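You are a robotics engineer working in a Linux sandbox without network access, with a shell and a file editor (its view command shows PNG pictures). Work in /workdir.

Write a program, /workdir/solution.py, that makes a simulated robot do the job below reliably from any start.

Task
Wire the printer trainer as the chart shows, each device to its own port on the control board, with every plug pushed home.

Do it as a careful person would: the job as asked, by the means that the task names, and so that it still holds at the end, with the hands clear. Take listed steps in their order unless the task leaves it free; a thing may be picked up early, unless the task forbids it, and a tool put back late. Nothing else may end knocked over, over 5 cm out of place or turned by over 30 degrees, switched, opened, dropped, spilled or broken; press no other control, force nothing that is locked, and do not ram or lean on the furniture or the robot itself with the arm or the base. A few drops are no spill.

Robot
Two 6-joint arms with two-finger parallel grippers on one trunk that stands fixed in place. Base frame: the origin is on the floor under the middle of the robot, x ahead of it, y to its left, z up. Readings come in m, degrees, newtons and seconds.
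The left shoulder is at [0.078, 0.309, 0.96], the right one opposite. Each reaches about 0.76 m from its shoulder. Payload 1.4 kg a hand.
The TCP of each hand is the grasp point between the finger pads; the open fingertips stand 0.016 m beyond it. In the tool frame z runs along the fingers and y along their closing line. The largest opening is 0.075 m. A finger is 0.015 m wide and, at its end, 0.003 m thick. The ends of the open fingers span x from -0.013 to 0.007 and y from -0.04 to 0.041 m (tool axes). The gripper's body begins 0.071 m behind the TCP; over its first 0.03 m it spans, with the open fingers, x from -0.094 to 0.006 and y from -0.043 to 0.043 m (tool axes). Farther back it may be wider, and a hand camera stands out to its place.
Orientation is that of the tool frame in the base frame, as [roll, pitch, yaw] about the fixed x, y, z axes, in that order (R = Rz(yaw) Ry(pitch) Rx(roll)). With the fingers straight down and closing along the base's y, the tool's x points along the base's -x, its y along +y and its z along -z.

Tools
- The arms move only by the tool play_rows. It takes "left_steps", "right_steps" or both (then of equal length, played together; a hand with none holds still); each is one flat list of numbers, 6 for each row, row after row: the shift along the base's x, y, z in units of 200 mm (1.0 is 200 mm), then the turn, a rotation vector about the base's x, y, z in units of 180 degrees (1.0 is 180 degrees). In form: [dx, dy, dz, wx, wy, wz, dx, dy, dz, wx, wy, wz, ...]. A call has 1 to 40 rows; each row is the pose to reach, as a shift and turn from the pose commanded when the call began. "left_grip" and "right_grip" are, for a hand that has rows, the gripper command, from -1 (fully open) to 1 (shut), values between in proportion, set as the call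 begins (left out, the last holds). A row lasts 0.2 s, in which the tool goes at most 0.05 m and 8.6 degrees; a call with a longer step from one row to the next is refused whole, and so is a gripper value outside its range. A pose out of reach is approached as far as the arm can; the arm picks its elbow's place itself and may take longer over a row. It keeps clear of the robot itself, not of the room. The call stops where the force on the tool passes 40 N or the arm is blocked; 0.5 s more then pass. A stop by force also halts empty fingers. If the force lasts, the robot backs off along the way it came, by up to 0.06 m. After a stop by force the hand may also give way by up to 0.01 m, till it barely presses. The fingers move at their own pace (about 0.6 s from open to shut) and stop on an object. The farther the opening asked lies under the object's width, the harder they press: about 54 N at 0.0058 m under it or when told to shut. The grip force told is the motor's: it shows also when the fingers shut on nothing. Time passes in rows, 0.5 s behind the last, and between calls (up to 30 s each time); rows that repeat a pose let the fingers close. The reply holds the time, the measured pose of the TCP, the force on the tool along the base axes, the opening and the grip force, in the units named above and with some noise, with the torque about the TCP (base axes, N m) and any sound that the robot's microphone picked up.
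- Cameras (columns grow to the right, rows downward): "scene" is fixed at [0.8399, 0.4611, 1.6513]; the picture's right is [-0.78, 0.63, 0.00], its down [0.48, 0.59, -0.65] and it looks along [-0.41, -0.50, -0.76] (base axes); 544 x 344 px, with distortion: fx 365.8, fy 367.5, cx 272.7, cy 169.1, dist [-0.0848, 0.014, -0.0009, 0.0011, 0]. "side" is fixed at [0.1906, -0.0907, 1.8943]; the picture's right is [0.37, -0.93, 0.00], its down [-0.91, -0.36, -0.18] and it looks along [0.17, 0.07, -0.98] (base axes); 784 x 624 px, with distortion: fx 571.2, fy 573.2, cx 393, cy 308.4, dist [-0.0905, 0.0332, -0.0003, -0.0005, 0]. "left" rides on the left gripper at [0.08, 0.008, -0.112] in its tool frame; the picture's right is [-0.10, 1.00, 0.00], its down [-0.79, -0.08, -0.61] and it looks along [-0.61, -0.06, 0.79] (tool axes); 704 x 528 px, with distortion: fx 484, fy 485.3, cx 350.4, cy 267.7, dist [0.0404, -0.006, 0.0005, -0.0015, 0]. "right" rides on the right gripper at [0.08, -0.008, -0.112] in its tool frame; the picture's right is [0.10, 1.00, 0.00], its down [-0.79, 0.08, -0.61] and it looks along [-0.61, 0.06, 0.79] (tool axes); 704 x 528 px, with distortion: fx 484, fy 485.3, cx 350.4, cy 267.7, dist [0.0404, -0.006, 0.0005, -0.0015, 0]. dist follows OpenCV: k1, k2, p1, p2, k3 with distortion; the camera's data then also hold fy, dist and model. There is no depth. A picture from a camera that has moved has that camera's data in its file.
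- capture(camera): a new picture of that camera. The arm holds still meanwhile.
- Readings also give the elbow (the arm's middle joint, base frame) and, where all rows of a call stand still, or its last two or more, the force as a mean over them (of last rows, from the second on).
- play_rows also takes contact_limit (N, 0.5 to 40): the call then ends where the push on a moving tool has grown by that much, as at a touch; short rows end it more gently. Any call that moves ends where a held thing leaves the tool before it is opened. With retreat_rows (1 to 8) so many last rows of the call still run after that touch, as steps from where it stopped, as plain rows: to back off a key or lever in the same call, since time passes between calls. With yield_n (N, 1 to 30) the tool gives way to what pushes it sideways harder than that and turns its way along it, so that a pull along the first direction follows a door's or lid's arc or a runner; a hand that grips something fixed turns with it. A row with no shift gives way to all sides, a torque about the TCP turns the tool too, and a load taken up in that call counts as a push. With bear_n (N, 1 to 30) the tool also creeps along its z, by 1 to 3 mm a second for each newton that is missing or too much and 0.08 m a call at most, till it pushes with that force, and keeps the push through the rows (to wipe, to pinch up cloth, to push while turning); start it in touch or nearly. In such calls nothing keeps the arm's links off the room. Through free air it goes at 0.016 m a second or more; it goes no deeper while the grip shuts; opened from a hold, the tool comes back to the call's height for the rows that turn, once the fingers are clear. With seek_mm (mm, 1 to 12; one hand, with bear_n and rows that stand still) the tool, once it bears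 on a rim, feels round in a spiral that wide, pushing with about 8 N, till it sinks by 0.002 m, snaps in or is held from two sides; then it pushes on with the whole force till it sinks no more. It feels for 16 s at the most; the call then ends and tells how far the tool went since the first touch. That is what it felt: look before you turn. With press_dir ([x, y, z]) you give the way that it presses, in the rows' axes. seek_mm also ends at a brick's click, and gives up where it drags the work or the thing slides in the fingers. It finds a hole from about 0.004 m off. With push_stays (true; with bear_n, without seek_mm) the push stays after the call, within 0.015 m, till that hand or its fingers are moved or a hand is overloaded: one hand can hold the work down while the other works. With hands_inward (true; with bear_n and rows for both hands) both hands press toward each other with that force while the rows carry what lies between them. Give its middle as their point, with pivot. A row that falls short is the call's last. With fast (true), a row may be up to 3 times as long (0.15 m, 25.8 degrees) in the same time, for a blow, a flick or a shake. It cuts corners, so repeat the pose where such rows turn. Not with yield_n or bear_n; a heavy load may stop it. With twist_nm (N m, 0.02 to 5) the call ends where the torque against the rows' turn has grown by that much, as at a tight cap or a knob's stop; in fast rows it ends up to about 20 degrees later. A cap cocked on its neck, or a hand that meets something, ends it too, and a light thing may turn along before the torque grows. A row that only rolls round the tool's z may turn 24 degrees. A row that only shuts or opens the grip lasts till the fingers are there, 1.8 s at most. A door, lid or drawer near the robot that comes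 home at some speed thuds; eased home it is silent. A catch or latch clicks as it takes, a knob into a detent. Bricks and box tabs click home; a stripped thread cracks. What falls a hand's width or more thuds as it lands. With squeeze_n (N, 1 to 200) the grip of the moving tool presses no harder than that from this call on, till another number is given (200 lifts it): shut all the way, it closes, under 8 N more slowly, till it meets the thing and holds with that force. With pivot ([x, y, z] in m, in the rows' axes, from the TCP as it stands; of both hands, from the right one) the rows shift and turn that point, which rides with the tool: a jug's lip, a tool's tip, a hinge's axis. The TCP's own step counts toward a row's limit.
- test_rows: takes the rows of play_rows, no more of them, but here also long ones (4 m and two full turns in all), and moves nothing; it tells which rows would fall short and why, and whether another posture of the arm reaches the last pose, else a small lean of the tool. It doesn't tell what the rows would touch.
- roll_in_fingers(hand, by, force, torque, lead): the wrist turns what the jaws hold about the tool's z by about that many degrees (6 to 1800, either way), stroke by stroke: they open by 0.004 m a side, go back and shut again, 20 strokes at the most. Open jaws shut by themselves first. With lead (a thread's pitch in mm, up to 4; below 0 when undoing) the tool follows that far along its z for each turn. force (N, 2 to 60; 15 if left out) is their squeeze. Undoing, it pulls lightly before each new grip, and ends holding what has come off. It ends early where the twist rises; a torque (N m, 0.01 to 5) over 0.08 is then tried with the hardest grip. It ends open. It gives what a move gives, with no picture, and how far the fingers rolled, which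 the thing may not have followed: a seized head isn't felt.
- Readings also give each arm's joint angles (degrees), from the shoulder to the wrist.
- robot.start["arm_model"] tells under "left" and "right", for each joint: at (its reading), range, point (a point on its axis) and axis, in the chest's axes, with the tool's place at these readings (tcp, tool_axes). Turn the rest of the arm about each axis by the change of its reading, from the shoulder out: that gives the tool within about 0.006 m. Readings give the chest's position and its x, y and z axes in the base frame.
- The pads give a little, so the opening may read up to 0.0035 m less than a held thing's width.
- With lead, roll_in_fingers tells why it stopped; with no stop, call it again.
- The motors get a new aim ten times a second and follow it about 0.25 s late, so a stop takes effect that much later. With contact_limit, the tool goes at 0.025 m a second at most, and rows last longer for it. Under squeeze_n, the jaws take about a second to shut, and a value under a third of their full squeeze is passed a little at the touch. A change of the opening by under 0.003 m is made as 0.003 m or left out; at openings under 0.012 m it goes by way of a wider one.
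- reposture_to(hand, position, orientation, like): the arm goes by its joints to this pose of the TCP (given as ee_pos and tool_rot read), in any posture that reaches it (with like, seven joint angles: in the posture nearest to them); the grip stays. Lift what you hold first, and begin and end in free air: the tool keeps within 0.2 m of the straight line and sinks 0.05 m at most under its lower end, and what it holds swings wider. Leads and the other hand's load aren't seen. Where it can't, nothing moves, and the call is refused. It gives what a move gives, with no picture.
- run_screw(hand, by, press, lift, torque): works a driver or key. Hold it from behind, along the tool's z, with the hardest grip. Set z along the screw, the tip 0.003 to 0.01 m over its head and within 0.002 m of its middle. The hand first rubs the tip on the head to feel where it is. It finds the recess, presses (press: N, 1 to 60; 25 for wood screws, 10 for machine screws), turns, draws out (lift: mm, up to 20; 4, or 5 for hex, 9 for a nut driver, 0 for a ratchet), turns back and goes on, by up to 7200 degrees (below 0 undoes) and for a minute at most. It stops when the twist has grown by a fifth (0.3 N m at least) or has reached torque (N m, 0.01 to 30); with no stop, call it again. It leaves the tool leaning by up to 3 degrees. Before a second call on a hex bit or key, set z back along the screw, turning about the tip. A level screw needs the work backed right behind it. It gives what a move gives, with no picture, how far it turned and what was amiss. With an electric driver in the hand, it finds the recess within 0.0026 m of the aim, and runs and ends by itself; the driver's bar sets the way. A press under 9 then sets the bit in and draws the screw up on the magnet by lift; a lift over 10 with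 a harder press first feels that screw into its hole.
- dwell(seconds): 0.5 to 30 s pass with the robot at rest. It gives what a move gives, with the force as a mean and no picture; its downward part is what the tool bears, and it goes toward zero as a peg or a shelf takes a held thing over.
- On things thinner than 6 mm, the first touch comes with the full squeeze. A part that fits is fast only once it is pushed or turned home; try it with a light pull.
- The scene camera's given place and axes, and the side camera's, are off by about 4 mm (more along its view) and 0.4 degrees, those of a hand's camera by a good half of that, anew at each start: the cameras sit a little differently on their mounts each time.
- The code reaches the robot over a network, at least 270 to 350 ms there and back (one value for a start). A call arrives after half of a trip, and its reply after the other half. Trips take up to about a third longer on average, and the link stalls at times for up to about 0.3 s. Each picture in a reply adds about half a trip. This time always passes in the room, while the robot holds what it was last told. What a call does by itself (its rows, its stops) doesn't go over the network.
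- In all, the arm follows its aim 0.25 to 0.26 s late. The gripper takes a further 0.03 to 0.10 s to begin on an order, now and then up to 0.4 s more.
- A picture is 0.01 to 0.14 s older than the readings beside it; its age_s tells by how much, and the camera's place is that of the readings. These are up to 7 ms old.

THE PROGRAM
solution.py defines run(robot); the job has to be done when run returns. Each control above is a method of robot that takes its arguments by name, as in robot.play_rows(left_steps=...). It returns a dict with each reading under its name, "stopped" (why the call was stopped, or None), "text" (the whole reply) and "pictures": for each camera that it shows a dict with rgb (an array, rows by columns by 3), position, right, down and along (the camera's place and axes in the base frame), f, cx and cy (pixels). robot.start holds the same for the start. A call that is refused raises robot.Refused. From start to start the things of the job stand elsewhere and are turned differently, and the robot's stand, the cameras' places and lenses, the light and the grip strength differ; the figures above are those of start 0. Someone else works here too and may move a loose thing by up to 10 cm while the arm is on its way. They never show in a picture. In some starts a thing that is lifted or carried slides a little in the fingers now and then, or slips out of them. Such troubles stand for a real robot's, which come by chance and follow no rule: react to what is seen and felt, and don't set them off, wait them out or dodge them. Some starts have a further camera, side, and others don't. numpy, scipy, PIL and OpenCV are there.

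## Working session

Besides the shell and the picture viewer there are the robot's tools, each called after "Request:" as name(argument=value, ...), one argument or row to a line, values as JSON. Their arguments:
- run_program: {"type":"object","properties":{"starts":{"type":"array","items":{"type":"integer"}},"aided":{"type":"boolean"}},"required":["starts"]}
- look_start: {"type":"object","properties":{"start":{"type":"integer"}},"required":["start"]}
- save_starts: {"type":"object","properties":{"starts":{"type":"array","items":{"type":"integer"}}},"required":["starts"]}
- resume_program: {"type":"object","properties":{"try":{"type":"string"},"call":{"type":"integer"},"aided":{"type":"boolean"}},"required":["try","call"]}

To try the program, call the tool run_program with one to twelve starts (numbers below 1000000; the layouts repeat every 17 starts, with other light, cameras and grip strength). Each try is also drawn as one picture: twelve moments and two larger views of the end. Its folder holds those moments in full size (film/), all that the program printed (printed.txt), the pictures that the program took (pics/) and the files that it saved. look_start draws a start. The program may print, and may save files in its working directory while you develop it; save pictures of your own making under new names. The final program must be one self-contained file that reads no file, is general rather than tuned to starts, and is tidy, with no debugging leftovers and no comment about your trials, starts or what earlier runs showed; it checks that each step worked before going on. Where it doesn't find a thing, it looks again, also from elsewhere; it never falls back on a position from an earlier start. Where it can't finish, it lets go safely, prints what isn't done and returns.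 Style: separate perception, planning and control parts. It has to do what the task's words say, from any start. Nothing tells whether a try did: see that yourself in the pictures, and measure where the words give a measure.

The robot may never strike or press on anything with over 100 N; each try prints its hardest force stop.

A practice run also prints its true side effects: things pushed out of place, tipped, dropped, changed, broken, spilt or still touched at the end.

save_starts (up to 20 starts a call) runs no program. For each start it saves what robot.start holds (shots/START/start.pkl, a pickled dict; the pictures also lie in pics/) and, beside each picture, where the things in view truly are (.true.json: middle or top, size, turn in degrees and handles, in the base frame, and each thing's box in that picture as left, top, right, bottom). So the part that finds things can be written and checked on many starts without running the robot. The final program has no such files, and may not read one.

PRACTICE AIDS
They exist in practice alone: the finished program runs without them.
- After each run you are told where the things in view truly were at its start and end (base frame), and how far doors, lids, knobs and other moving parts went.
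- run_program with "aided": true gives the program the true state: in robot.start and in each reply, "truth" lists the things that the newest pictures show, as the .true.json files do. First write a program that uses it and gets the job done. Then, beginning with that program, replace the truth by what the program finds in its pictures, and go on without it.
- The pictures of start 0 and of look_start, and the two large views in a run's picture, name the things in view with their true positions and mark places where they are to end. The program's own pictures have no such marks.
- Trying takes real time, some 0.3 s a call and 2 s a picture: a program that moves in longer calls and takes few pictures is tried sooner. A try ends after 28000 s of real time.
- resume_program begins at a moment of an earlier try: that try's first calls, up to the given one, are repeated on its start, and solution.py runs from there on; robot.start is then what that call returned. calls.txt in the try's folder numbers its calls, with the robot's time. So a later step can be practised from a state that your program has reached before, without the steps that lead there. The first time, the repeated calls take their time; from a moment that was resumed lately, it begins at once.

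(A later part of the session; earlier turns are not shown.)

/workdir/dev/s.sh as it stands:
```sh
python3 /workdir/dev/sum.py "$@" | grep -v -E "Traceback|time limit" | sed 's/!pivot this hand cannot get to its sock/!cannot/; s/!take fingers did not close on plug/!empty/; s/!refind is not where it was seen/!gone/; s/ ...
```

```bash
cd /workdir; cat src/a_models.py
```

```text
"""Wires the printer trainer: every lead joins a device to its own port, as the chart shows.

Each plug is picked up as it lies, tipped in the fingers against an edge of the trainer until it
points along them, and pushed into its socket until it snaps.

Parts: models, perception, planning, control, task.  Lengths are in m, angles in rad.  Unless said
otherwise, poses are in the trainer's frame: origin on the table under the middle of its plate, x away
from the robot, y to the left, z up.
"""
import copy
import itertools
from contextlib import suppress
from dataclasses import dataclass, replace

import cv2
import numpy as np
from numpy.linalg import inv, norm
from scipy.spatial.distance import cdist
from scipy.spatial.transform import Rotation

MM, DEG = 1e-3, np.pi / 180
UP = np.array([0.0, 0.0, 1.0])


class Setback(Exception):
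    """A step did not come off as planned."""


# ======================================================================================== MODELS
# ---------------------------------------------------------------------------------------- geometry

def rotation(vector):
    """Rotation matrices of rotation vectors (..., 3)."""
    vector = np.asarray(vector, float)
    return Rotation.from_rotvec(vector.reshape(-1, 3)).as_matrix().reshape(vector.shape + (3,))


def about(axis, angle):
    """Rotation matrices about the axis 0, 1 or 2."""
    return rotation(np.asarray(angle, float)[..., None] * np.eye(3)[axis])


def pose(place=(0, 0, 0), turn=np.eye(3)):
    place, turn = np.asarray(place, float), np.asarray(turn, float)
    out = np.zeros(np.broadcast_shapes(place.shape[:-1], turn.shape[:-2]) + (4, 4))
    out[..., :3, :3], out[..., :3, 3], out[..., 3, 3] = turn, place, 1
    return out


def carry(frame, points):
    """Points (n, 3) of the frames (..., 4, 4) in the outer frame: (..., n, 3)."""
    return np.asarray(points) @ np.swapaxes(frame[..., :3, :3], -1, -2) + frame[..., None, :3, 3]


def shifted(frame, by):
    return pose(frame[..., :3, 3] + by, frame[..., :3, :3])


def nudged(frame, step):
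    """The frame shifted by step[:3] and turned about its own origin by step[3:]."""
    return pose(frame[..., :3, 3] + step[..., :3], rotation(step[..., 3:]) @ frame[..., :3, :3])


def offset(frame, start):
    """The step that nudges start to frame."""
    turn = frame[..., :3, :3] @ np.swapaxes(start[..., :3, :3], -1, -2)
    vector = Rotation.from_matrix(turn.reshape(-1, 3, 3)).as_rotvec().reshape(turn.shape[:-1])
    return np.concatenate([frame[..., :3, 3] - start[..., :3, 3], vector], -1)


def unit(vector):
    return vector / (norm(vector, axis=-1, keepdims=True) + 1e-12)


def squared_up(matrix):
    left, _, right = np.linalg.svd(matrix)
    return left @ right


def grid(*axes):
    """All combinations of the given values, one a row."""
    return np.stack(np.meshgrid(*axes, indexing='ij'), -1).reshape(-1, len(axes)).astype(float)


def corners(low, high):
    return grid(*zip(low, high))


def within(points, box, margin=0.0):
    """Whether points are over a box, at least the margin from its sides."""
    return ((points[..., :2] > box[0, :2] + margin) & (points[..., :2] < box[1, :2] - margin)).all(-1)


def level(direction):
    """Level unit vectors toward these directions."""
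    return np.stack([np.cos(direction), np.sin(direction), 0 * direction], -1)


def bearing(vector):
    return np.arctan2(vector[..., 1], vector[..., 0])


def ramp(value, zero, one):
    return np.clip((value - zero) / (one - zero), 0, 1)


# ---------------------------------------------------------------------------------------- trainer

TABLE_HEIGHT = 0.74
TABLE = np.array([[-220, -570, -30], [420, 570, 0]]) * MM
PLATE = np.array([[-135, -200, 0], [135, 200, 12]]) * MM
BOARD = np.array([[-125.1, -150, 12], [-35.05, 150, 22.1]]) * MM
MOTOR = np.array([[60, -21, 12], [102.5, 21, 47]]) * MM  # behind a socket at y = 0
SWITCH = np.array([[71, -177, 12], [83, -153, 26]]) * MM  # of the end stop
PORTS = ['X', 'Y', 'Z', 'E', 'STOP', 'FAN', 'HEAT']
DEVICES = ['Z MOTOR', 'FAN', 'X MOTOR', 'EXTRUDER', 'HEATER', 'Y MOTOR', 'END STOP']
CHART = [('X', 'X MOTOR', 'black'), ('Y', 'Y MOTOR', 'black'), ('Z', 'Z MOTOR', 'black'),
         ('E', 'EXTRUDER', 'black'), ('STOP', 'END STOP', 'yellow'), ('FAN', 'FAN', 'blue'),
         ('HEAT', 'HEATER', 'red')]
WIDER = {'black': 4.05 * MM, 'yellow': 0, 'blue': 0, 'red': 0}  # four pins against two


@dataclass(eq=False)
class Socket:
    name: str
    colour: str
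    mouth: np.ndarray
    filled: bool = False

    def hole(self):
        return np.array([4.25 * MM + WIDER[self.colour] / 2, 3.15 * MM])

    def shell(self):
        return np.array([8.85 * MM + WIDER[self.colour] / 2, 8.1 * MM])


def make_connections():
    """The (port, device socket) pair of each line of the chart."""
    return [(Socket('port ' + port, colour, np.array([-56.1, 120 - 40 * PORTS.index(port), 34.75]) * MM),
             Socket(device, colour, np.array([22.95, 165 - 55 * DEVICES.index(device), 28.8]) * MM))
            for port, device, colour in CHART]


def fixtures(sockets):
    """The trainer's solid parts: (box, the colour of lead that it could be taken for)."""
    def part(near, far, y, half, top, colour=None):
        return np.array([[near, y - half, 12], [far, y + half, top]]) * MM, colour

    parts = [(PLATE, None), (BOARD, None)]
    for socket in sockets:
        (x, y, top), (long, short) = socket.mouth / MM, socket.shell() / MM
        parts.append(part(x - long, x + long, y, short, top))
        if socket.name.startswith('port'):
            parts.append(part(-108, -92, y, 8, 31 if socket.colour == 'black' else 25, 'black'))
        elif socket.colour == 'black':
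            parts += [(MOTOR + [0, y * MM, 0], 'black'), part(75, 87, y, 6, 62)]
        else:
            parts += {'blue': [part(61, 102, y, 20, 23, 'black')], 'red': [part(61, 90, y, 15, 34, 'black')],
                      'yellow': [part(61, 86, y, 16, 14, 'red'), (SWITCH, 'black')]}[socket.colour]
    return parts


# ---------------------------------------------------------------------------------------- leads
# A plug's frame lies in the front face of its body: z along the nose, y along its width.

NOSE_LENGTH, BODY_LENGTH, BOOT_LENGTH, PLUG_THICKNESS = 8 * MM, 20 * MM, 7 * MM, 12 * MM
CABLE_LENGTH, CABLE_RADIUS = 0.33, 2 * MM
BOOT_BOX = np.array([[-3, -3, -27], [3, 3, -20]]) * MM
STUB_BOX = np.array([[-4, -4, -42], [4, 4, -27]]) * MM  # the cable, where a touch would lever the plug out
COLOURS = list(WIDER)


def plug_width(colour):
    return 13 * MM + WIDER[colour]


def body_box(colour):
    half = np.array([PLUG_THICKNESS, plug_width(colour)]) / 2
    return np.array([[*-half, -BODY_LENGTH], [*half, 0]])


def nose_box(colour):
    half = np.array([6 * MM, 8 * MM + WIDER[colour]]) / 2
    return np.array([[*-half, 0], [*half, NOSE_LENGTH]])


def plug_turn(direction, dip=0.0, roll=0.0):
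    """Axes of a plug whose nose points toward the direction, and down by the dip."""
    return about(2, direction) @ about(1, np.pi / 2 + np.asarray(dip)) @ about(2, np.pi + np.asarray(roll))


def plug_middle(frame):
    return frame[..., :3, 3] - frame[..., :3, 2] * BODY_LENGTH / 2


def plug_tail(frame):
    return frame[..., :3, 3] - frame[..., :3, 2] * (BODY_LENGTH + BOOT_LENGTH)


def seated(socket, heading=np.pi / 2):
    """Pose of a plug that is home; it fits at headings of plus and minus a right angle."""
    return pose(socket.mouth, hand_turn(heading, 0.0))


# ---------------------------------------------------------------------------------------- chart
# The chart is a tent card.  Its frame lies in the middle of its lower edge: y to the left, z up the face.

CHART_SIZE, CHART_SLOPE = np.array([420, 300]) * MM, 60 * DEG
CHART_BARS, CHART_BAR_ENDS = {'red': 30 * MM, 'blue': 63 * MM, 'yellow': 96 * MM}, np.array([-65, 117]) * MM
BEHIND_TRAINER = np.array([[170, -330, 0], [450, 300, 270]]) * MM  # kept out of until the chart is found


def chart_frame(place):
    """Frames for places (..., 3): x, y and yaw."""
    return pose(place * [1, 1, 0], about(2, place[..., 2]) @ about(1, np.pi / 2 - CHART_SLOPE))


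def chart_slices(frame, count=20):
    """Level slices through the tent, each given by its corners."""
    half, length = CHART_SIZE[0] / 2 + 8 * MM, CHART_SIZE[1]
    back = unit(frame[:3, 2] * [1, 1, 0]) * length * np.cos(CHART_SLOPE)
    steps = np.linspace(0, length, count + 1)
    faces = [carry(frame, grid([0], [-half, half], steps[i:i + 2])) for i in range(count)]
    return [np.r_[face, face + back] for face in faces]


# ---------------------------------------------------------------------------------------- scene

@dataclass(eq=False)
class Plug:
    """A loose plug as last seen."""
    colour: str
    frame: np.ndarray
    quality: float = 0.0

    def middle(self):
        return plug_middle(self.frame)

    def solid(self):
        return carry(self.frame, np.r_[corners(*body_box(self.colour)), corners(*nose_box(self.colour))])


@dataclass
class Hold:
    """A plug in the fingers: the middle of its body in the tool frame, and its angle from the fingers.

    The angle is positive with the nose toward the camera's side.
    """
    colour: str
    middle: np.ndarray
    angle: float
    sideways: bool = False  # held by its wide faces
    gauged: bool = False  # its distance from the camera is known well

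    def middles(self, steps):
        return SWIVEL + about(1, steps[..., 3]) @ (self.middle - SWIVEL) + steps[..., :3]

    def frame(self, steps=np.zeros(4)):
        """The plug's pose in the tool frame, after it has slid by steps[:3] and swivelled by steps[3]."""
        turn = about(1, self.angle + steps[..., 3]) @ about(2, self.sideways * np.pi / 2)
        return pose(self.middles(steps), turn) @ pose([0, 0, BODY_LENGTH / 2])

    def moved(self, step):
        return Hold(self.colour, self.middles(step), self.angle + step[3], self.sideways)

    def turned(self, angle):
        return self.moved(np.array([0, 0, 0, angle - self.angle]))

    def tip(self):
        return carry(self.frame(), [[0, 0, NOSE_LENGTH]])[0]

    def lip(self, angle):
        """The middle of the nose's last edge on the camera's side, with the plug swivelled to these angles."""
        corner = np.array([nose_box(self.colour)[1, int(self.sideways)], 0, BODY_LENGTH / 2 + NOSE_LENGTH])
        return self.middles(np.multiply.outer(angle - self.angle, [0, 0, 0, 1])) + about(1, angle) @ corner

    def width(self):
        return PLUG_THICKNESS if self.sideways else plug_width(self.colour)


class Scene:
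    """What is known of the table."""

    def __init__(self):
        self.connections = make_connections()
        self.sockets = [socket for pair in self.connections for socket in pair]
        self.chart = None
        self.loose = []

    def solids(self):
        """What stands on the trainer: (corners, the colour of lead that it could be taken for)."""
        solids = [(corners(*box), colour) for box, colour in fixtures(self.sockets)]
        for socket in self.sockets:
            if socket.filled:
                solids += [(carry(seated(socket), corners(*body_box(socket.colour))), socket.colour),
                           (carry(seated(socket), corners(*BOOT_BOX)), 'black')]
        return solids

    def relief(self, plugs=()):
        chart = [corners(*BEHIND_TRAINER)] if self.chart is None else chart_slices(self.chart)
        stubs = [carry(seated(socket), corners(*STUB_BOX)) for socket in self.sockets if socket.filled]
        return Relief([solid for solid, _ in self.solids()] + chart + stubs + [plug.solid() for plug in plugs])


class Relief:
    """Heights over the table, as a map."""
    STEP, LOW, SHAPE = 2 * MM, np.array([-0.5, -0.8]), (500, 800)

    def __init__(self, solids):
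        self.map = np.zeros(self.SHAPE, np.float32)
        for solid in sorted(solids, key=lambda points: points[:, 2].max()):
            cells = np.round((solid[:, :2] - self.LOW) / self.STEP).astype(np.int32)
            cv2.fillConvexPoly(self.map, cv2.convexHull(np.ascontiguousarray(cells[:, ::-1])), float(solid[:, 2].max()))
        self.widened = {0: self.map}

    def clearance(self, points, margin=0):
        """How far points are above whatever lies within the margin around them."""
        cells = round(margin / self.STEP)
        if cells not in self.widened:
            self.widened[cells] = cv2.dilate(self.map, cv2.getStructuringElement(cv2.MORPH_ELLIPSE, (2 * cells + 1,) * 2))
        index = np.clip((points[..., :2] - self.LOW) / self.STEP + 0.5, 0, np.array(self.SHAPE) - 1).astype(int)
        return points[..., 2] - self.widened[cells][index[..., 0], index[..., 1]]


# ---------------------------------------------------------------------------------------- robot

JOINTS = [0, 1, 3, 4, 5, 6]
LEAST_ELBOW = 32 * DEG  # any straighter, and the joints' friction reads as a force that stops the arm
FINGERS_DOWN = np.diag([-1.0, 1.0, -1.0])
# Sections of a finger: tool z, its thickness there, and the tool x of its sloping edge.
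FINGER = np.array([[16, 3, -9], [0, 5.5, -22], [-14, 9, -35], [-48, 23, -70], [-71, 25, -94]]) * MM
FINGER_EDGE = 6 * MM
PAD_GIVE = 1.1 * MM  # of both pads together, at full squeeze
PINCH = np.array([-2, 0, 9]) * MM  # middle of the finger pads' ends
SWIVEL = np.array([-8, 0, 7]) * MM  # a lightly held plug turns about this point


def hand_turn(heading, lean, roll=0.0):
    """Tool axes with the camera looking toward the heading; a positive lean raises the camera's side."""
    return about(2, heading) @ about(0, roll) @ FINGERS_DOWN @ about(1, lean)


def finger_sections(gap, side):
    """Corners (sections, 4, 3) of one finger in the tool frame."""
    return np.array([[[x, side * (gap / 2 + y), z] for x in (FINGER_EDGE, back) for y in (0, thick)]
                     for z, thick, back in FINGER])


class Kinematics:
    """Closed-form kinematics of one arm in the base frame, for arrays of postures (..., 6)."""

    def __init__(self, start, hand):
        model = start['arm_model'][hand]
        points, axes = np.array(model['point'])[JOINTS], np.array(model['axis'])[JOINTS]
        tool_axes = np.array(model['tool_axes'])
        across = unit(np.cross(points[3] - points[2], points[1] - points[2]))
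        # The two arms count some joints the opposite way; postures here count alike for both.
        self.signs = np.sign((axes * [UP, across, across, across, np.cross(across, tool_axes[2]),
                                      tool_axes[2]]).sum(1))
        at = self.posture(model['at'])
        self.limits = np.sort([self.posture(ends) for ends in np.array(model['range']).T], 0)
        chest = pose(start['chest position'], squared_up(np.array(start['chest axes']).T))
        self.base = chest @ pose(points[0])
        wrist = points[4] + axes[4] * ((points[5] - points[4]) @ axes[4])
        flat = (np.array([*points[1:4], wrist]) - points[0]) @ about(2, at[0])
        flat = flat[:, 0] + 1j * flat[:, 2]
        self.shoulder = flat[0]
        self.links = np.diff(flat) * np.exp(1j * np.cumsum(at[1:4]))
        self.tool = tool_axes @ (model['tcp'] - wrist)

    def posture(self, readings):
        middle = np.array([0, 0, 0, 0, np.pi / 2, 0])
        return middle + self.signs * (np.radians(readings)[JOINTS] - middle)

    def readings(self, q):
        middle = np.array([0, 0, 0, 0, np.pi / 2, 0])
        return np.insert(np.degrees(middle + self.signs * (q - middle)), 2, 0)

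    def skeleton(self, q):
        """Shoulder, elbow, end of the forearm and wrist: (..., 4, 3)."""
        steps = self.links * np.exp(-1j * np.cumsum(q[..., 1:4], -1))
        flat = self.shoulder + np.concatenate([0 * steps[..., :1], np.cumsum(steps, -1)], -1)
        points = np.stack([flat.real * np.cos(q[..., :1]), flat.real * np.sin(q[..., :1]), flat.imag], -1)
        return points @ self.base[:3, :3].T + self.base[:3, 3]

    def forward(self, q):
        turn = (self.base[:3, :3] @ about(2, q[..., 0]) @ about(1, q[..., 1:4].sum(-1) - np.pi)
                @ about(0, np.pi / 2 - q[..., 4]) @ about(2, -q[..., 5]) @ FINGERS_DOWN)
        return pose(self.skeleton(q)[..., 3, :] + turn @ self.tool, turn)

    def inverse(self, tool):
        """Postures for tool poses; NaN where the arm is too short.  Joint limits are not looked at."""
        tool = inv(self.base) @ tool
        wrist = tool[..., :3, 3] - tool[..., :3, :3] @ self.tool
        swing = np.arctan2(wrist[..., 1], wrist[..., 0])
        m = about(2, -swing) @ tool[..., :3, :3] @ FINGERS_DOWN
        pitch = np.pi + np.arctan2(m[..., 0, 2], m[..., 2, 2])
        span = (norm(wrist[..., :2], axis=-1) + 1j * wrist[..., 2] - self.shoulder
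                - self.links[2] * np.exp(-1j * pitch))
        upper, fore = self.links[:2]
        cosine = (abs(span) ** 2 - abs(upper) ** 2 - abs(fore) ** 2) / (2 * abs(upper * fore))
        elbow = np.arccos(np.where(abs(cosine) < 1, cosine, np.nan)) + np.angle(fore / upper)
        shoulder = np.angle(upper + fore * np.exp(-1j * elbow)) - np.angle(span)
        return np.stack([swing, shoulder, elbow, pitch - shoulder - elbow,
                         np.pi / 2 + np.arcsin(np.clip(m[..., 1, 2], -1, 1)),
                         -np.arctan2(m[..., 1, 0], m[..., 1, 1])], -1)

    def jacobian(self, q, point=(0, 0, 0)):
        """Motion (..., 6, joints) of a point of the tool frame."""
        frames = self.forward(q[..., None, :] + np.eye(7, 6, -1) * 1e-6) @ pose(point)
        return np.swapaxes(offset(frames[..., 1:, :, :], frames[..., :1, :, :]), -1, -2) / 1e-6

    def weight_torque(self, q):
        postures = q[..., None, :] + np.eye(7, 6, -1) * 1e-6
        heights = self.skeleton(postures)[..., 2]
        hand = (self.forward(postures) @ [-0.044, 0, -0.11, 1])[..., 2]
        energy = 9.81 * ((heights[..., 1:] + heights[..., :-1]) / 2 @ [1.47, 0.98, 0.47] + hand)
        return (energy[..., :1] - energy[..., 1:]) / 1e-6
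```

```bash
cd /workdir; cat dev/dbg.py; cat dev/hook.py; cat dev/mk3.sh; ls runs/033_start17 | head; tail -5 runs/033_start21/out.txt
```

```text
import sys,pickle,time
np.set_printoptions(precision=2,suppress=True,linewidth=200)
T0=time.time(); LIMIT=1e9
class Count:
    def __init__(s,robot,n=0): s._r=robot; s.n=n; s.start=robot.start; s.Refused=robot.Refused; s.t=0; s.truth=None; s.keys=set(); s.stops=0
    def __getattr__(s,k):
        if k.startswith('__'): raise AttributeError(k)
        f=getattr(s._r,k)
        def g(**kw):
            if time.time()-T0>LIMIT: raise RuntimeError('time limit')
            if s.stops>12: raise RuntimeError('many stops')
            r=f(**kw); s.stops=s.stops*.98+bool(r.get('stopped')); s.n+=1; s.t=r.get('time_s',s.t); s.truth=r.get('truth',s.truth); s.last=r
            if r.get('stopped') or any('out of reach' in x for x in r): print('   >>',r.get('stopped'),[v for x,v in r.items() if 'out of reach' in x])
            new=[x for x in r if x not in s.keys]; s.keys|=set(r)
            if 0: print('   KEYS',{x:str(r[x])[:150] for x in new if x not in('pictures','truth')})
            return r
        return g
def slim(v):
    d={k:x for k,x in v.__dict__.items() if k!='maps'}; d['rgb']=cv2.imencode('.png',v.rgb)[1]; d['clear']=cv2.imencode('.png',v.clear.astype(np.uint8))[1]; return d
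def fat(d):
    v=View.__new__(View); v.__dict__.update(d); v.rgb=cv2.imdecode(d['rgb'],1); v.clear=cv2.imdecode(d['clear'],0)>0
    if 'distortion' in d:
        src=cv2.initUndistortRectifyMap(v.lens,v.distortion,None,v.lens,v.rgb.shape[1::-1],cv2.CV_32FC1)
        v.rgb=cv2.remap(v.rgb,*src,cv2.INTER_CUBIC,borderMode=cv2.BORDER_REPLICATE); v.clear=cv2.remap(v.clear.astype(np.uint8),*src,cv2.INTER_NEAREST,borderMode=cv2.BORDER_REPLICATE)>0; del v.distortion
    return v


import traceback
LOG=[]; ROBOT=[None]; STACK=[]
def P(*a): print('%4d %6.1f'%(ROBOT[0].n,ROBOT[0].t),'  '*len(STACK),*a)
def mm(x): return np.round(np.asarray(x)*1e3,1)
def ang(F):
    z=F[:3,2]; d=np.arctan2(z[1],z[0]); dip=np.arcsin(np.clip(-z[2],-1,1)); M=plug_turn(d,dip).T@F[:3,:3]; return np.round(np.r_[d,dip,(np.arctan2(M[1,0],M[0,0])+np.pi/4)%np.pi-np.pi/4]/DEG)
def hl(T): return np.round([bearing(np.cross(T[:3,1],UP))/DEG,np.arcsin(np.clip(T[2,0]/np.hypot(T[2,0],T[2,2]),-1,1))/DEG,np.arcsin(T[2,1])/DEG])
def truth_near(job,p):
    T=ROBOT[0].truth
    if not T: return ''
    if CENTRE[0] is None:
        B=job.arms[0].calibration.trainer; CENTRE[0]=np.array([round((B[0,3]-.01)/.05)*.05+.01,round((B[1,3]-.01)/.05)*.05+.01,.74])
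    c=[(np.array(t['centre'])-CENTRE[0],t) for t in T if 'plug' in t['name']]
    if not c: return ''
    c,t=min(c,key=lambda c:norm(c[0]-p)); return '[err %s yaw %s tilt %s]'%(mm(p-c),t['yaw'],t['tilt']) if norm(p-c)<.025 else '[no truth]'
CENTRE=[None]
def sp(job,p): return '%s %s %s q%.2f/%s %s %s'%(p.colour,mm(p.middle()).round(),ang(p.frame),p.quality,getattr(p,'views',''),truth_near(job,p.middle()),np.round(getattr(p,'why',[]),3) if hasattr(p,'why') else '')
def sh(h): return 'hold %s %.1f%s%s'%(mm(h.middle),h.angle/DEG,' side'*bool(h.sideways),' G'*bool(h.gauged)) if h else 'none'
def wrap(cls,name,before=None,after=None):
    f=getattr(cls,name)
    def g(self,*a,**k):
        if before: P(name,before(self,*a,**k))
        STACK.append(name); t=time.process_time()
        try: r=f(self,*a,**k)
        except Setback as e: STACK.pop(); P('!!',name,e) if not hasattr(e,'told') else None; e.told=1; raise
        STACK.pop()
        if after:
            o=after(self,r,*a,**k)
            if o is not None: P(name,'->',o)
        return r
    setattr(cls,name,g)
def logged(job,s):
    v=s.view; a=job.arm
    LOG.append(dict(n=ROBOT[0].n,hand=a.hand,pose=v.pose,tool=v.tool,registered=v.registered,gap=a.gap,white=s.white,mount=a.calibration.mount(),filled=[k.filled for k in job.scene.sockets],chart=job.scene.chart,stack=list(STACK),truth=ROBOT[0].truth,
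        hold=job.hold and (job.hold.colour,job.hold.middle,job.hold.angle,job.hold.sideways),state=a.calibration.state,trainer=a.calibration.trainer,q=a.q,loose=[(p.colour,p.frame) for p in job.scene.loose],before=[(p.colour,p.frame) for p in job.before]))
    return '%s %s %s %s share %.2f step %s'%(a.hand,mm(v.tool[:3,3]).round(),hl(v.tool),'' if v.registered else 'UNREG',getattr(v,'share',0),mm(norm(v.step[:3])))
wrap(Job,'look',None,logged)
wrap(Job,'round',lambda j,s,a:'======== %s anchor %s'%([k.name for k in s],a and a.name))
wrap(Job,'locate_chart',None,lambda j,r:None if j.scene.chart is None else (mm(j.scene.chart[:3,3]),round(bearing(j.scene.chart[:3,2])/DEG)))
wrap(Job,'check_sockets',lambda j,s:'',lambda j,r,s:' '.join('%s:%s%s'%(k.name,k.quality and round(k.quality,2),'*'*int(k.filled)) for k in j.scene.sockets))
wrap(Job,'note_plugs',None,lambda j,r,c,*a:''.join('\n'+' '*22+sp(j,p) for p in r) if r else None)
wrap(Job,'mates',None,lambda j,r,a,ps,*x:([np.round(p.why,3).tolist() for p in ps if hasattr(p,'why')],[ps.index(p) for p in r]))
wrap(Job,'choose_grasp',None,lambda j,r,*a:'%s %s cost %.1f ] 0.0 RAKE %s %s %s'%(r[0].hand,mm(r[1].middle()).round(),r[2].cost,hl(r[2].tools[0]),mm(r[2].tools[0][:3,3]),mm(r[2].tools[-1][:3,3])) if isinstance(r[2],Rake) else '%s %s cost %.1f %s %s open %.0f %s'%(r[0].hand,mm(r[1].middle()).round(),r[2].cost,hl(r[2].tool),sh(r[2].hold),r[2].opening*1e3,'CABLE'*r[2].by_cable))
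wrap(Job,'take',lambda j,*a:'',lambda j,r,*a:'gap %.1f'%(j.arm.gap*1e3))
wrap(Job,"inspect",None,lambda j,r,s,*a,**k:'%s q%.2f tip %s gap %.1f %s'%(sh(j.hold),j.quality,mm(carry(s.view.tool,[j.hold.tip()])[0]),j.arm.gap*1e3,truth_near(j,carry(s.view.tool,[j.hold.middle])[0])))
wrap(Job,'refind',None,lambda j,r,*a:sp(j,r))
wrap(Job,'approach',None,lambda j,r,*a:'%s %s'%(hl(r[1].tool),sh(r[1].hold)))
wrap(Arm,'restate',lambda a:(a.command-a.q)/DEG,lambda a,r:((a.command-a.q)/DEG,a.adrift))
wrap(Job,'pivot',lambda j,*a:'')
DIAG=True
def diag(j,s):
    if not DIAG: return ''
    for cam in (j.arm.hand,'scene'):
        r=ROBOT[0].capture(camera=cam); j.arm.heard+=str(r.get('heard','')); T=r.get('truth')
        if T is None: return ''
        truth_near(j,s.mouth)
        c=[(np.array(t['centre'])-CENTRE[0]-s.mouth-9.5*MM*UP,t) for t in T if 'plug' in t['name']]
        c=[x for x in c if norm(x[0])<.025]
        if c:
            c,t=min(c,key=lambda c:norm(c[0])); return 'TRUE %s yaw %.0f tilt %d'%(mm(c).round(),(t['yaw']+90)%180-90,t['tilt'])
    return 'TRUE none'
wrap(Job,'push_home',None,lambda j,r,s:('SNAP ' if 'snap' in j.arm.heard else 'MISS ')+diag(j,s))
wrap(Job,'feel',None,lambda j,r,w:'%s wall %s %d'%('missed' if r is None else mm((r.spot-w.spot)@w.normal),mm(w.spot).round(),bearing(w.normal)/DEG))
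wrap(Job,'swivel',None,lambda j,r,w,g:'goal %.0f %s'%(g/DEG,sh(j.hold)))
wrap(Job,'gauge',None,lambda j,r,s:sh(j.hold))
wrap(Job,'sweep',None,lambda j,r,s:j.sweeps)
wrap(Job,'insert',None,lambda j,r,*a:r and 'SEATED '+r.name)
wrap(Arm,'sink',None,lambda a,r,by:'%.0f %s'%(by*1e3,r))
wrap(Job,'enter',None,lambda j,r,s,e:'%s %s %s %s'%(s.name,r,mm(j.tip_from(s)),diag(j,s)))
wrap(Job,'lay_down',lambda j,*a:'',lambda j,r,*a:sp(j,j.scene.loose[-1]))
wrap(Job,'park',None,None)
wrap(Arm,'lower',None,lambda a,r,pt,pl,*x,**k:'off %s F %s'%(mm(carry(a.tool(),[pt])[0]-pl),a.force))
wrap(Arm,'press',None,lambda a,r,q,pt,F:'%d tip %s'%(-F[-1][2],mm(carry(a.tool(),[pt])[0])))
wrap(Arm,'shove',None,lambda a,r,g,p,F:'%.1f off %s %s F %s'%(norm(np.reshape(F,(-1,3))[-1]),mm(offset(a.tool()@pose(SWIVEL),g[-1]@pose(SWIVEL))[:3]),hl(a.tool()),a.force))
wrap(Arm,'jaws',None,lambda a,r,*x:'gap %.1f'%(a.gap*1e3) if x[1:2]==(20,) else None)
wrap(Arm,'travel',None,lambda a,r,*x,**k:'lag %s F %s'%((a.command-a.q)/DEG,a.force) if abs((a.command-a.q)/FRICTION_LAG).max()>2.5 and k.get('hold',2) or norm(a.force)>12 else None)
_read=Arm.read
def read(self,reply):
    if reply.get('heard') and ROBOT[0]: P('HEARD',reply['heard'])
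    _read(self,reply)
Arm.read=read
_realign=realign_plug
def realign_plug(p,s):
    r=_realign(p,s); P('realign',mm(r.middle()-p.middle()),'q%.2f'%r.quality) if r.quality<.5 or norm(r.middle()-p.middle())>.002 else None; return r
_run=run
ORDER=None
def run(robot):
    if ORDER and int(abs(robot.start['left_ee_pos'][0])*1e4)%2:
        make=make_connections
        globals()['make_connections']=lambda:make()[::-1]
    _run2(robot)
def _run2(robot):
    sys.stdout=open('out.txt','w',buffering=1); ROBOT[0]=Count(robot); t=time.process_time()
    try: _run(ROBOT[0])
    except Exception: print(traceback.format_exc())
    finally:
        pickle.dump(LOG,open('log.pkl','wb')); import resource; P('end, cpu %.0f real %.0f mem %.0f'%(time.process_time()-t,time.time()-T0,resource.getrusage(0).ru_maxrss/1e3))
cd /workdir; cat src/*.py dev/dbg.py dev/hook.py > solution.py; for a in "$@"; do echo "$a" >> solution.py; done; python3 -c "exec(open('solution.py').read())"
calls.txt
film
film.png
log.pkl
out.txt
pics
printed.txt
solution.py
    if time.time()-T0>LIMIT: raise RuntimeError('time limit')
                             ^^^^^^^^^^^^^^^^^^^^^^^^^^^^^^^^
RuntimeError: time limit

1423 3450.0      end, cpu 451 real 5007 mem 345
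```

```bash
cd /workdir; for d in runs/033_start*; do tail -1 $d/out.txt; done; sh dev/s.sh 033_21 033_23
```

```text
1507 3824.8      end, cpu 587 real 5015 mem 347
1530 3613.5      end, cpu 458 real 5004 mem 341
 936 3003.8      end, cpu 1014 real 5002 mem 353
1423 3450.0      end, cpu 451 real 5007 mem 345
1405 3720.4      end, cpu 629 real 5005 mem 363
1472 3548.2      end, cpu 417 real 5006 mem 333
1527 3796.1          end, cpu 448 real 5003 mem 342
1604 3672.8          end, cpu 368 real 5001 mem 373
 980 3165.9      end, cpu 985 real 5002 mem 345
1591 3533.0          end, cpu 329 real 5005 mem 327
1331 3369.8      end, cpu 528 real 5021 mem 345
1390 3591.1      end, cpu 565 real 5007 mem 343
## 033_start21
 chk0
41 pHEAT v3 R[83 248 7] c11 t86 Pl86>13 g21 e !sit lay
122 pHEAT v3 R[-77 -205 20] c4 t78 Pl91s>54s Pl56s>29s g30 E! g25 e =pHEAT
227 HEATER v2 R[15 -89 18] c9 RAKE
237 HEATER v2 R[12 -90 18] c10 RAKE
247 HEATER v2 R[6 -90 18] c10 RAKE
257 HEATER v2 R[-3 -92 19] c6 t96 !turned
270 HEATER v2 R[-2 -93 18] c8 t72 !turned
278 HEATER v2 R[-2 -93 18] c7 t73 !turned
289 HEATER v2 R[-2 -93 18] c10 RAKE
299 HEATER v2 R[-1 -91 18] c9 t-94s lay
322 HEATER v2 R[-7 -48 20] c3 t76s P !cannot lay
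351 HEATER v2 R[1 -44 21] c9 RAKE
361 HEATER v2 R[10 -82 21] c5 t74 Pt75>22 g22 e Pl22>21 g21 e =HEATER
460 pFAN v3 R[79 -221 6] c5 t72 Pl77>14 g13 e e =pFAN
539 FAN v2 R[30 -131 23] c8 t70s Pt67s>16s g16 e =FAN
596 pSTOP v3 R[11 290 6] c8 t83 Pl83>11 g12 e =pSTOP
659 END STOP v6 R[-3 212 11] c12 t-74 lay
696 END STOP v3 R[3 173 21] c13 RAKE
708 END STOP v3 R[-37 211 14] c9 t72s Pt68s>17s g16 e =END STOP
767 pE+ v2 R[-163 212 7] c3 t73 Pl74>14 g14 e e =pX
841 XM v3 R[-87 207 15] c5 t52s Pl73s>49s Pt53s> !shove a pose is out of reach lay
892 XM v2 R[-80 221 11] c7 t70s Pt73s>23s g22 e =XM
949 pE+ v2 R[-92 290 7] c5 t86 Pl86>15 g14 e e =pY
1033 YM v5 R[45 209 10] c13 t-58 CABLE lay
1059 YM v3 R[5 220 10] c11 t32 Pl51>20 g22 Pt20>19 g19 e =YM
1136 pE+ v2 R[-80 -235 7] c4 t76 Pl78>22 g21 e =pE
1196 EXTRUDER v8 R[15 -133 42] c8 t91s Pt96s>42s P !cannot lay
1253 EXTRUDER v3 R[-57 158 21] c9 t92 P !sit lay
1289 EXTRUDER v7 R[-21 7 22] c6 t99s !gone
1310 EXTRUDER v6 R[-22 10 19] c9 RAKE
1328 EXTRUDER v9 R[-25 -43 17] c9 RAKE
1352 EXTRUDER v7 R[-25 -43 18] c9 RAKE
1372 EXTRUDER v7 R[-25 -42 18] c10 RAKE
1392 EXTRUDER v7 R[-26 -42 18] c9 RAKE
1412 EXTRUDER
1423 3450 end, cpu 451 real 5007 mem 345
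## 033_start23
 chk0
36 pHEAT v3 L[140 221 5] c11 t84 P !cannot lay
64 pHEAT v3 L[-116 181 18] c11 t-93 lay
92 pHEAT v3 R[-48 178 18] c6 t73 Pl79>50 Pl67>12 g10 e =pHEAT
166 HEATER v3 L[-1 108 20] c8 t65 Pl69>39 g37 !shove a pose is out of reach g35 P !cannot lay
231 HEATER v2 R[-14 34 21] c6 t83 Pl84>24 g22 e =HEATER
291 pFAN v3 R[96 -298 6] c5 t73 Pl98>3 g3 P !cannot lay
345 pFAN v3 R[-94 -249 8] c4 t81 Pl81>12 g11 e =pFAN
404 FAN v3 R[41 -211 15] c8 t82s Pl87>24 g24 e =FAN
468 pSTOP v3 L[45 307 6] c13 RAKE
481 pSTOP v3 L[67 310 6] c8 t74 Pt76>29 g35 e STOP =pSTOP
537 END STOP v5 R[79 94 41] c11 t-53s lay
573 END STOP v2 R[-10 -267 20] c6 t75 Pl84>32 g31 e STOP =END STOP
636 pE+ v2 L[-54 280 7] c5 t75 STOP
658 pE+ v2 L[-121 243 6] c4 t65 Pl63>19 g18 e =pX
714 XM v5 L[-3 202 19] c4 t63 Pl69>19 g18 e =XM
776 pE+ v2 L[-53 267 7] c6 t73 Pl76>15 g15 E! g9 E! g11 sw e =pZ
868 ZM v4 L[40 38 23] c10 RAKE
882 ZM v3 R[38 30 22] c10 RAKE
895 ZM v5 R[20 31 22] c10 RAKE
911 ZM v3 R[-9 53 21] c8 t-44 !gone
924 ZM v3 L[-9 54 21] c9 t88 Pt111>6 !gauge met no ground POP@971 lay chk8
984 ZM v5 L[30 188 18] c9 RAKE
999 ZM v3 L[-22 89 30] c5 t64s Pt75s?>76s Pt74s>84s Pt87s>76s Pt45s>24s g23 e e g53 Pt31s?>80s lay
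1132 ZM v6 L[-1 215 10] c7 t68s Pl65s>18s g16 e e =ZM
1209 XM v4 L[-2 237 19] c5 t83 Pt86>21 g18 e =XM STOP
1269 pE+ v2 R[-92 -279 7] c5 t73 Pl56?>74 Pl54>75 Pl75>26 g25 e =pE
1346 EXTRUDER v3 R[43 -19 24] c9 RAKE
1358 EXTRUDER v4 R[-37 -59 34] c10 t76 CABLE !empty
1378 EXTRUDER v3 R[-25 -62 19] c11 RAKE
1390 EXTRUDER v6 R[-20 -68 19] c10 RAKE
1408 EXTRUDER v3 R[-16 -70 19] c10 t104 !turned
1418 EXTRUDER v5 R[-16 -71 19] c11 RAKE
1434 EXTRUDER v3 R[-26 -73 24] c9 t79s !gone
1447 EXTRUDER v4 R[-26 -72 23] c10 RAKE
1461 EXTRUDER v2 R[3 -75 18] c11 RAKE
1471 EXTRUDER
1472 3548 end, cpu 417 real 5006 mem 333
```

```bash
cd /workdir; cat dev/ed.py; grep -n "def fit_hold" -A42 src/c_plugs.py; cat dev/load.py | head -30
```

```text
def edit(path,*pairs):
    path='/workdir/'+path; s=open(path).read()
    for a,b in zip(pairs[::2],pairs[1::2]):
        if isinstance(a,tuple):
            i=s.index(a[0]); j=s.index(a[1],i+1) if a[1] else len(s); s=s[:i]+b+s[j:]
        else:
            assert s.count(a)==1,(path,s.count(a),a); s=s.replace(a,b)
    open(path,'w').write(s)
415:def fit_hold(hold, sight, floor=None):
416-    """How a plug sits in the fingers, given how it last did; also the quality of the fit.
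417-
418-    A picture tells little of its distance, which is gauged by the height of a floor that the nose stands on.
419-    The hold stays gauged unless the plug has slid.
420-    """
421-    picture, tool = HeldPicture(sight.view, sight.white), sight.view.tool
422-    nose = corners(*nose_box(hold.colour))
423-
424-    def steps(changes):
425-        """Steps for changes across the picture, aside and in angle; also how far they go along the line of sight."""
426-        flat, depth = np.c_[changes[:, :2] @ picture.axes, changes[:, 2]], np.zeros(len(changes))
427-        if floor is not None:
428-            lowest = carry(tool @ hold.frame(flat), nose)[..., 2].min(1)
429-            depth = (floor - 0.4 * MM - lowest) / (tool[2, :3] @ picture.ray)
430-        middles = hold.middles(flat) - picture.eye
431-        flat[:, :3] += middles * (depth / (middles @ picture.ray))[:, None]
432-        return flat, depth
433-
434-    def score(changes):
435-        moves, depth = steps(changes)
436-        stayed, slid = (-0.5 * ((changes / spread) ** 2).sum(1) for spread in HOLD_SPREADS)
437-        prior = np.logaddexp(stayed + 3 * hold.gauged, slid) - 0.5 * (depth / (7 * MM)) ** 2
438-        return picture.score(hold, hold.frame(moves)) + prior
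439-
440-    seeds = grid(np.arange(-16, 16.1, 0.4) * MM, np.array([-1, 0, 1]) * MM - hold.middle[1], np.arange(-9, 115, 3) * DEG - hold.angle)
441-    scores, fits = score(seeds), []
442-    for _ in range(4):
443-        start = seeds[scores.argmax()]
444-        fits.append(climb(score, [0.4 * MM, 0.5 * MM, 2 * DEG], 5, 80, start))
445-        scores[abs(seeds[:, 2] - start[2]) < 8 * DEG] = -99
446-    found = hold.moved(steps(max(fits, key=lambda fit: fit[1])[0][None])[0][0])
447-    found.gauged = floor is not None or hold.gauged and norm(found.tip() - hold.tip()) < 3 * MM
448-    return found, picture.score(found, found.frame()[None])[0]
449-
450-
451-def seated_quality(socket, sights):
452-    """How well the pictures show a plug in a socket, on average; None if none shows the socket."""
453-    frame = seated(socket)
454-    showing = showing_best(sights, plug_middle(frame))
455-    return MODELS[socket.colour].score(frame[None], showing, plug_middle(frame))[0] / len(showing) if showing else None
import glob,pickle,sys,time
for f in sorted(glob.glob('/workdir/src/*.py'))+['/workdir/dev/dbg.py']: exec(compile(open(f).read(),f,'exec'))
CENTRES={0:(.51,-.19),1:(.51,.01),2:(.41,-.24),3:(.41,-.23),4:(.46,-.24),5:(.51,-.14),6:(.41,-.09),7:(.51,-.09),8:(.41,-.19),9:(.41,-.24),10:(.51,-.24),11:(.46,-.14),12:(.41,-.19),13:(.41,-.24),14:(.41,-.09),15:(.46,-.14),16:(.51,-.09)}
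def survey(n):
    log=pickle.load(open(glob.glob('/workdir/runs/01[34]_start%d/log.pkl'%n)[0],'rb')); out=[]
    for e in log:
        if e[0]!='cal': v=fat(e[1]); v.hand=e[0]; v.truth=e[2]; out.append(v)
    return out
def save(name,rgb): cv2.imwrite(name,np.clip(rgb,0,255).astype(np.uint8)[...,::-1] if rgb.ndim==3 else np.clip(rgb,0,255).astype(np.uint8))
def whites(V):
    for h in ('left','right'):
        W=[plate_white(u) for u in V if getattr(u,'hand','right')==h]; W=[w for w in W if w is not None]
        for u in V:
            if getattr(u,'hand','right')==h and W: u.white=np.median(W,0)
    return V
def true_plugs(truth,n):
    B=np.r_[CENTRES[n%17],.74]; out=[]
    for t in truth:
        if 'plug' in t['name']:
            R=plug_turn((t['yaw']+90)*DEG); c=np.array(t['centre'])-B
            out.append((t['name'].split()[0],pose(c+R[:,2]*0.0095,R),t['tilt']))
    return out
def draw(v,plugs,im=None,col=(0,255,0),k=1):
    im=np.clip(v.rgb/v.white*200,0,255).astype(np.uint8) if im is None else im
    for p in plugs:
        for box in (body_box(p.colour),nose_box(p.colour)):
            px=(v.project(carry(p.frame,corners(*box)))+.5)*k-.5
            if abs(px).max()>3000*k: continue
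            for i in range(8):
                for b in (1,2,4):
```

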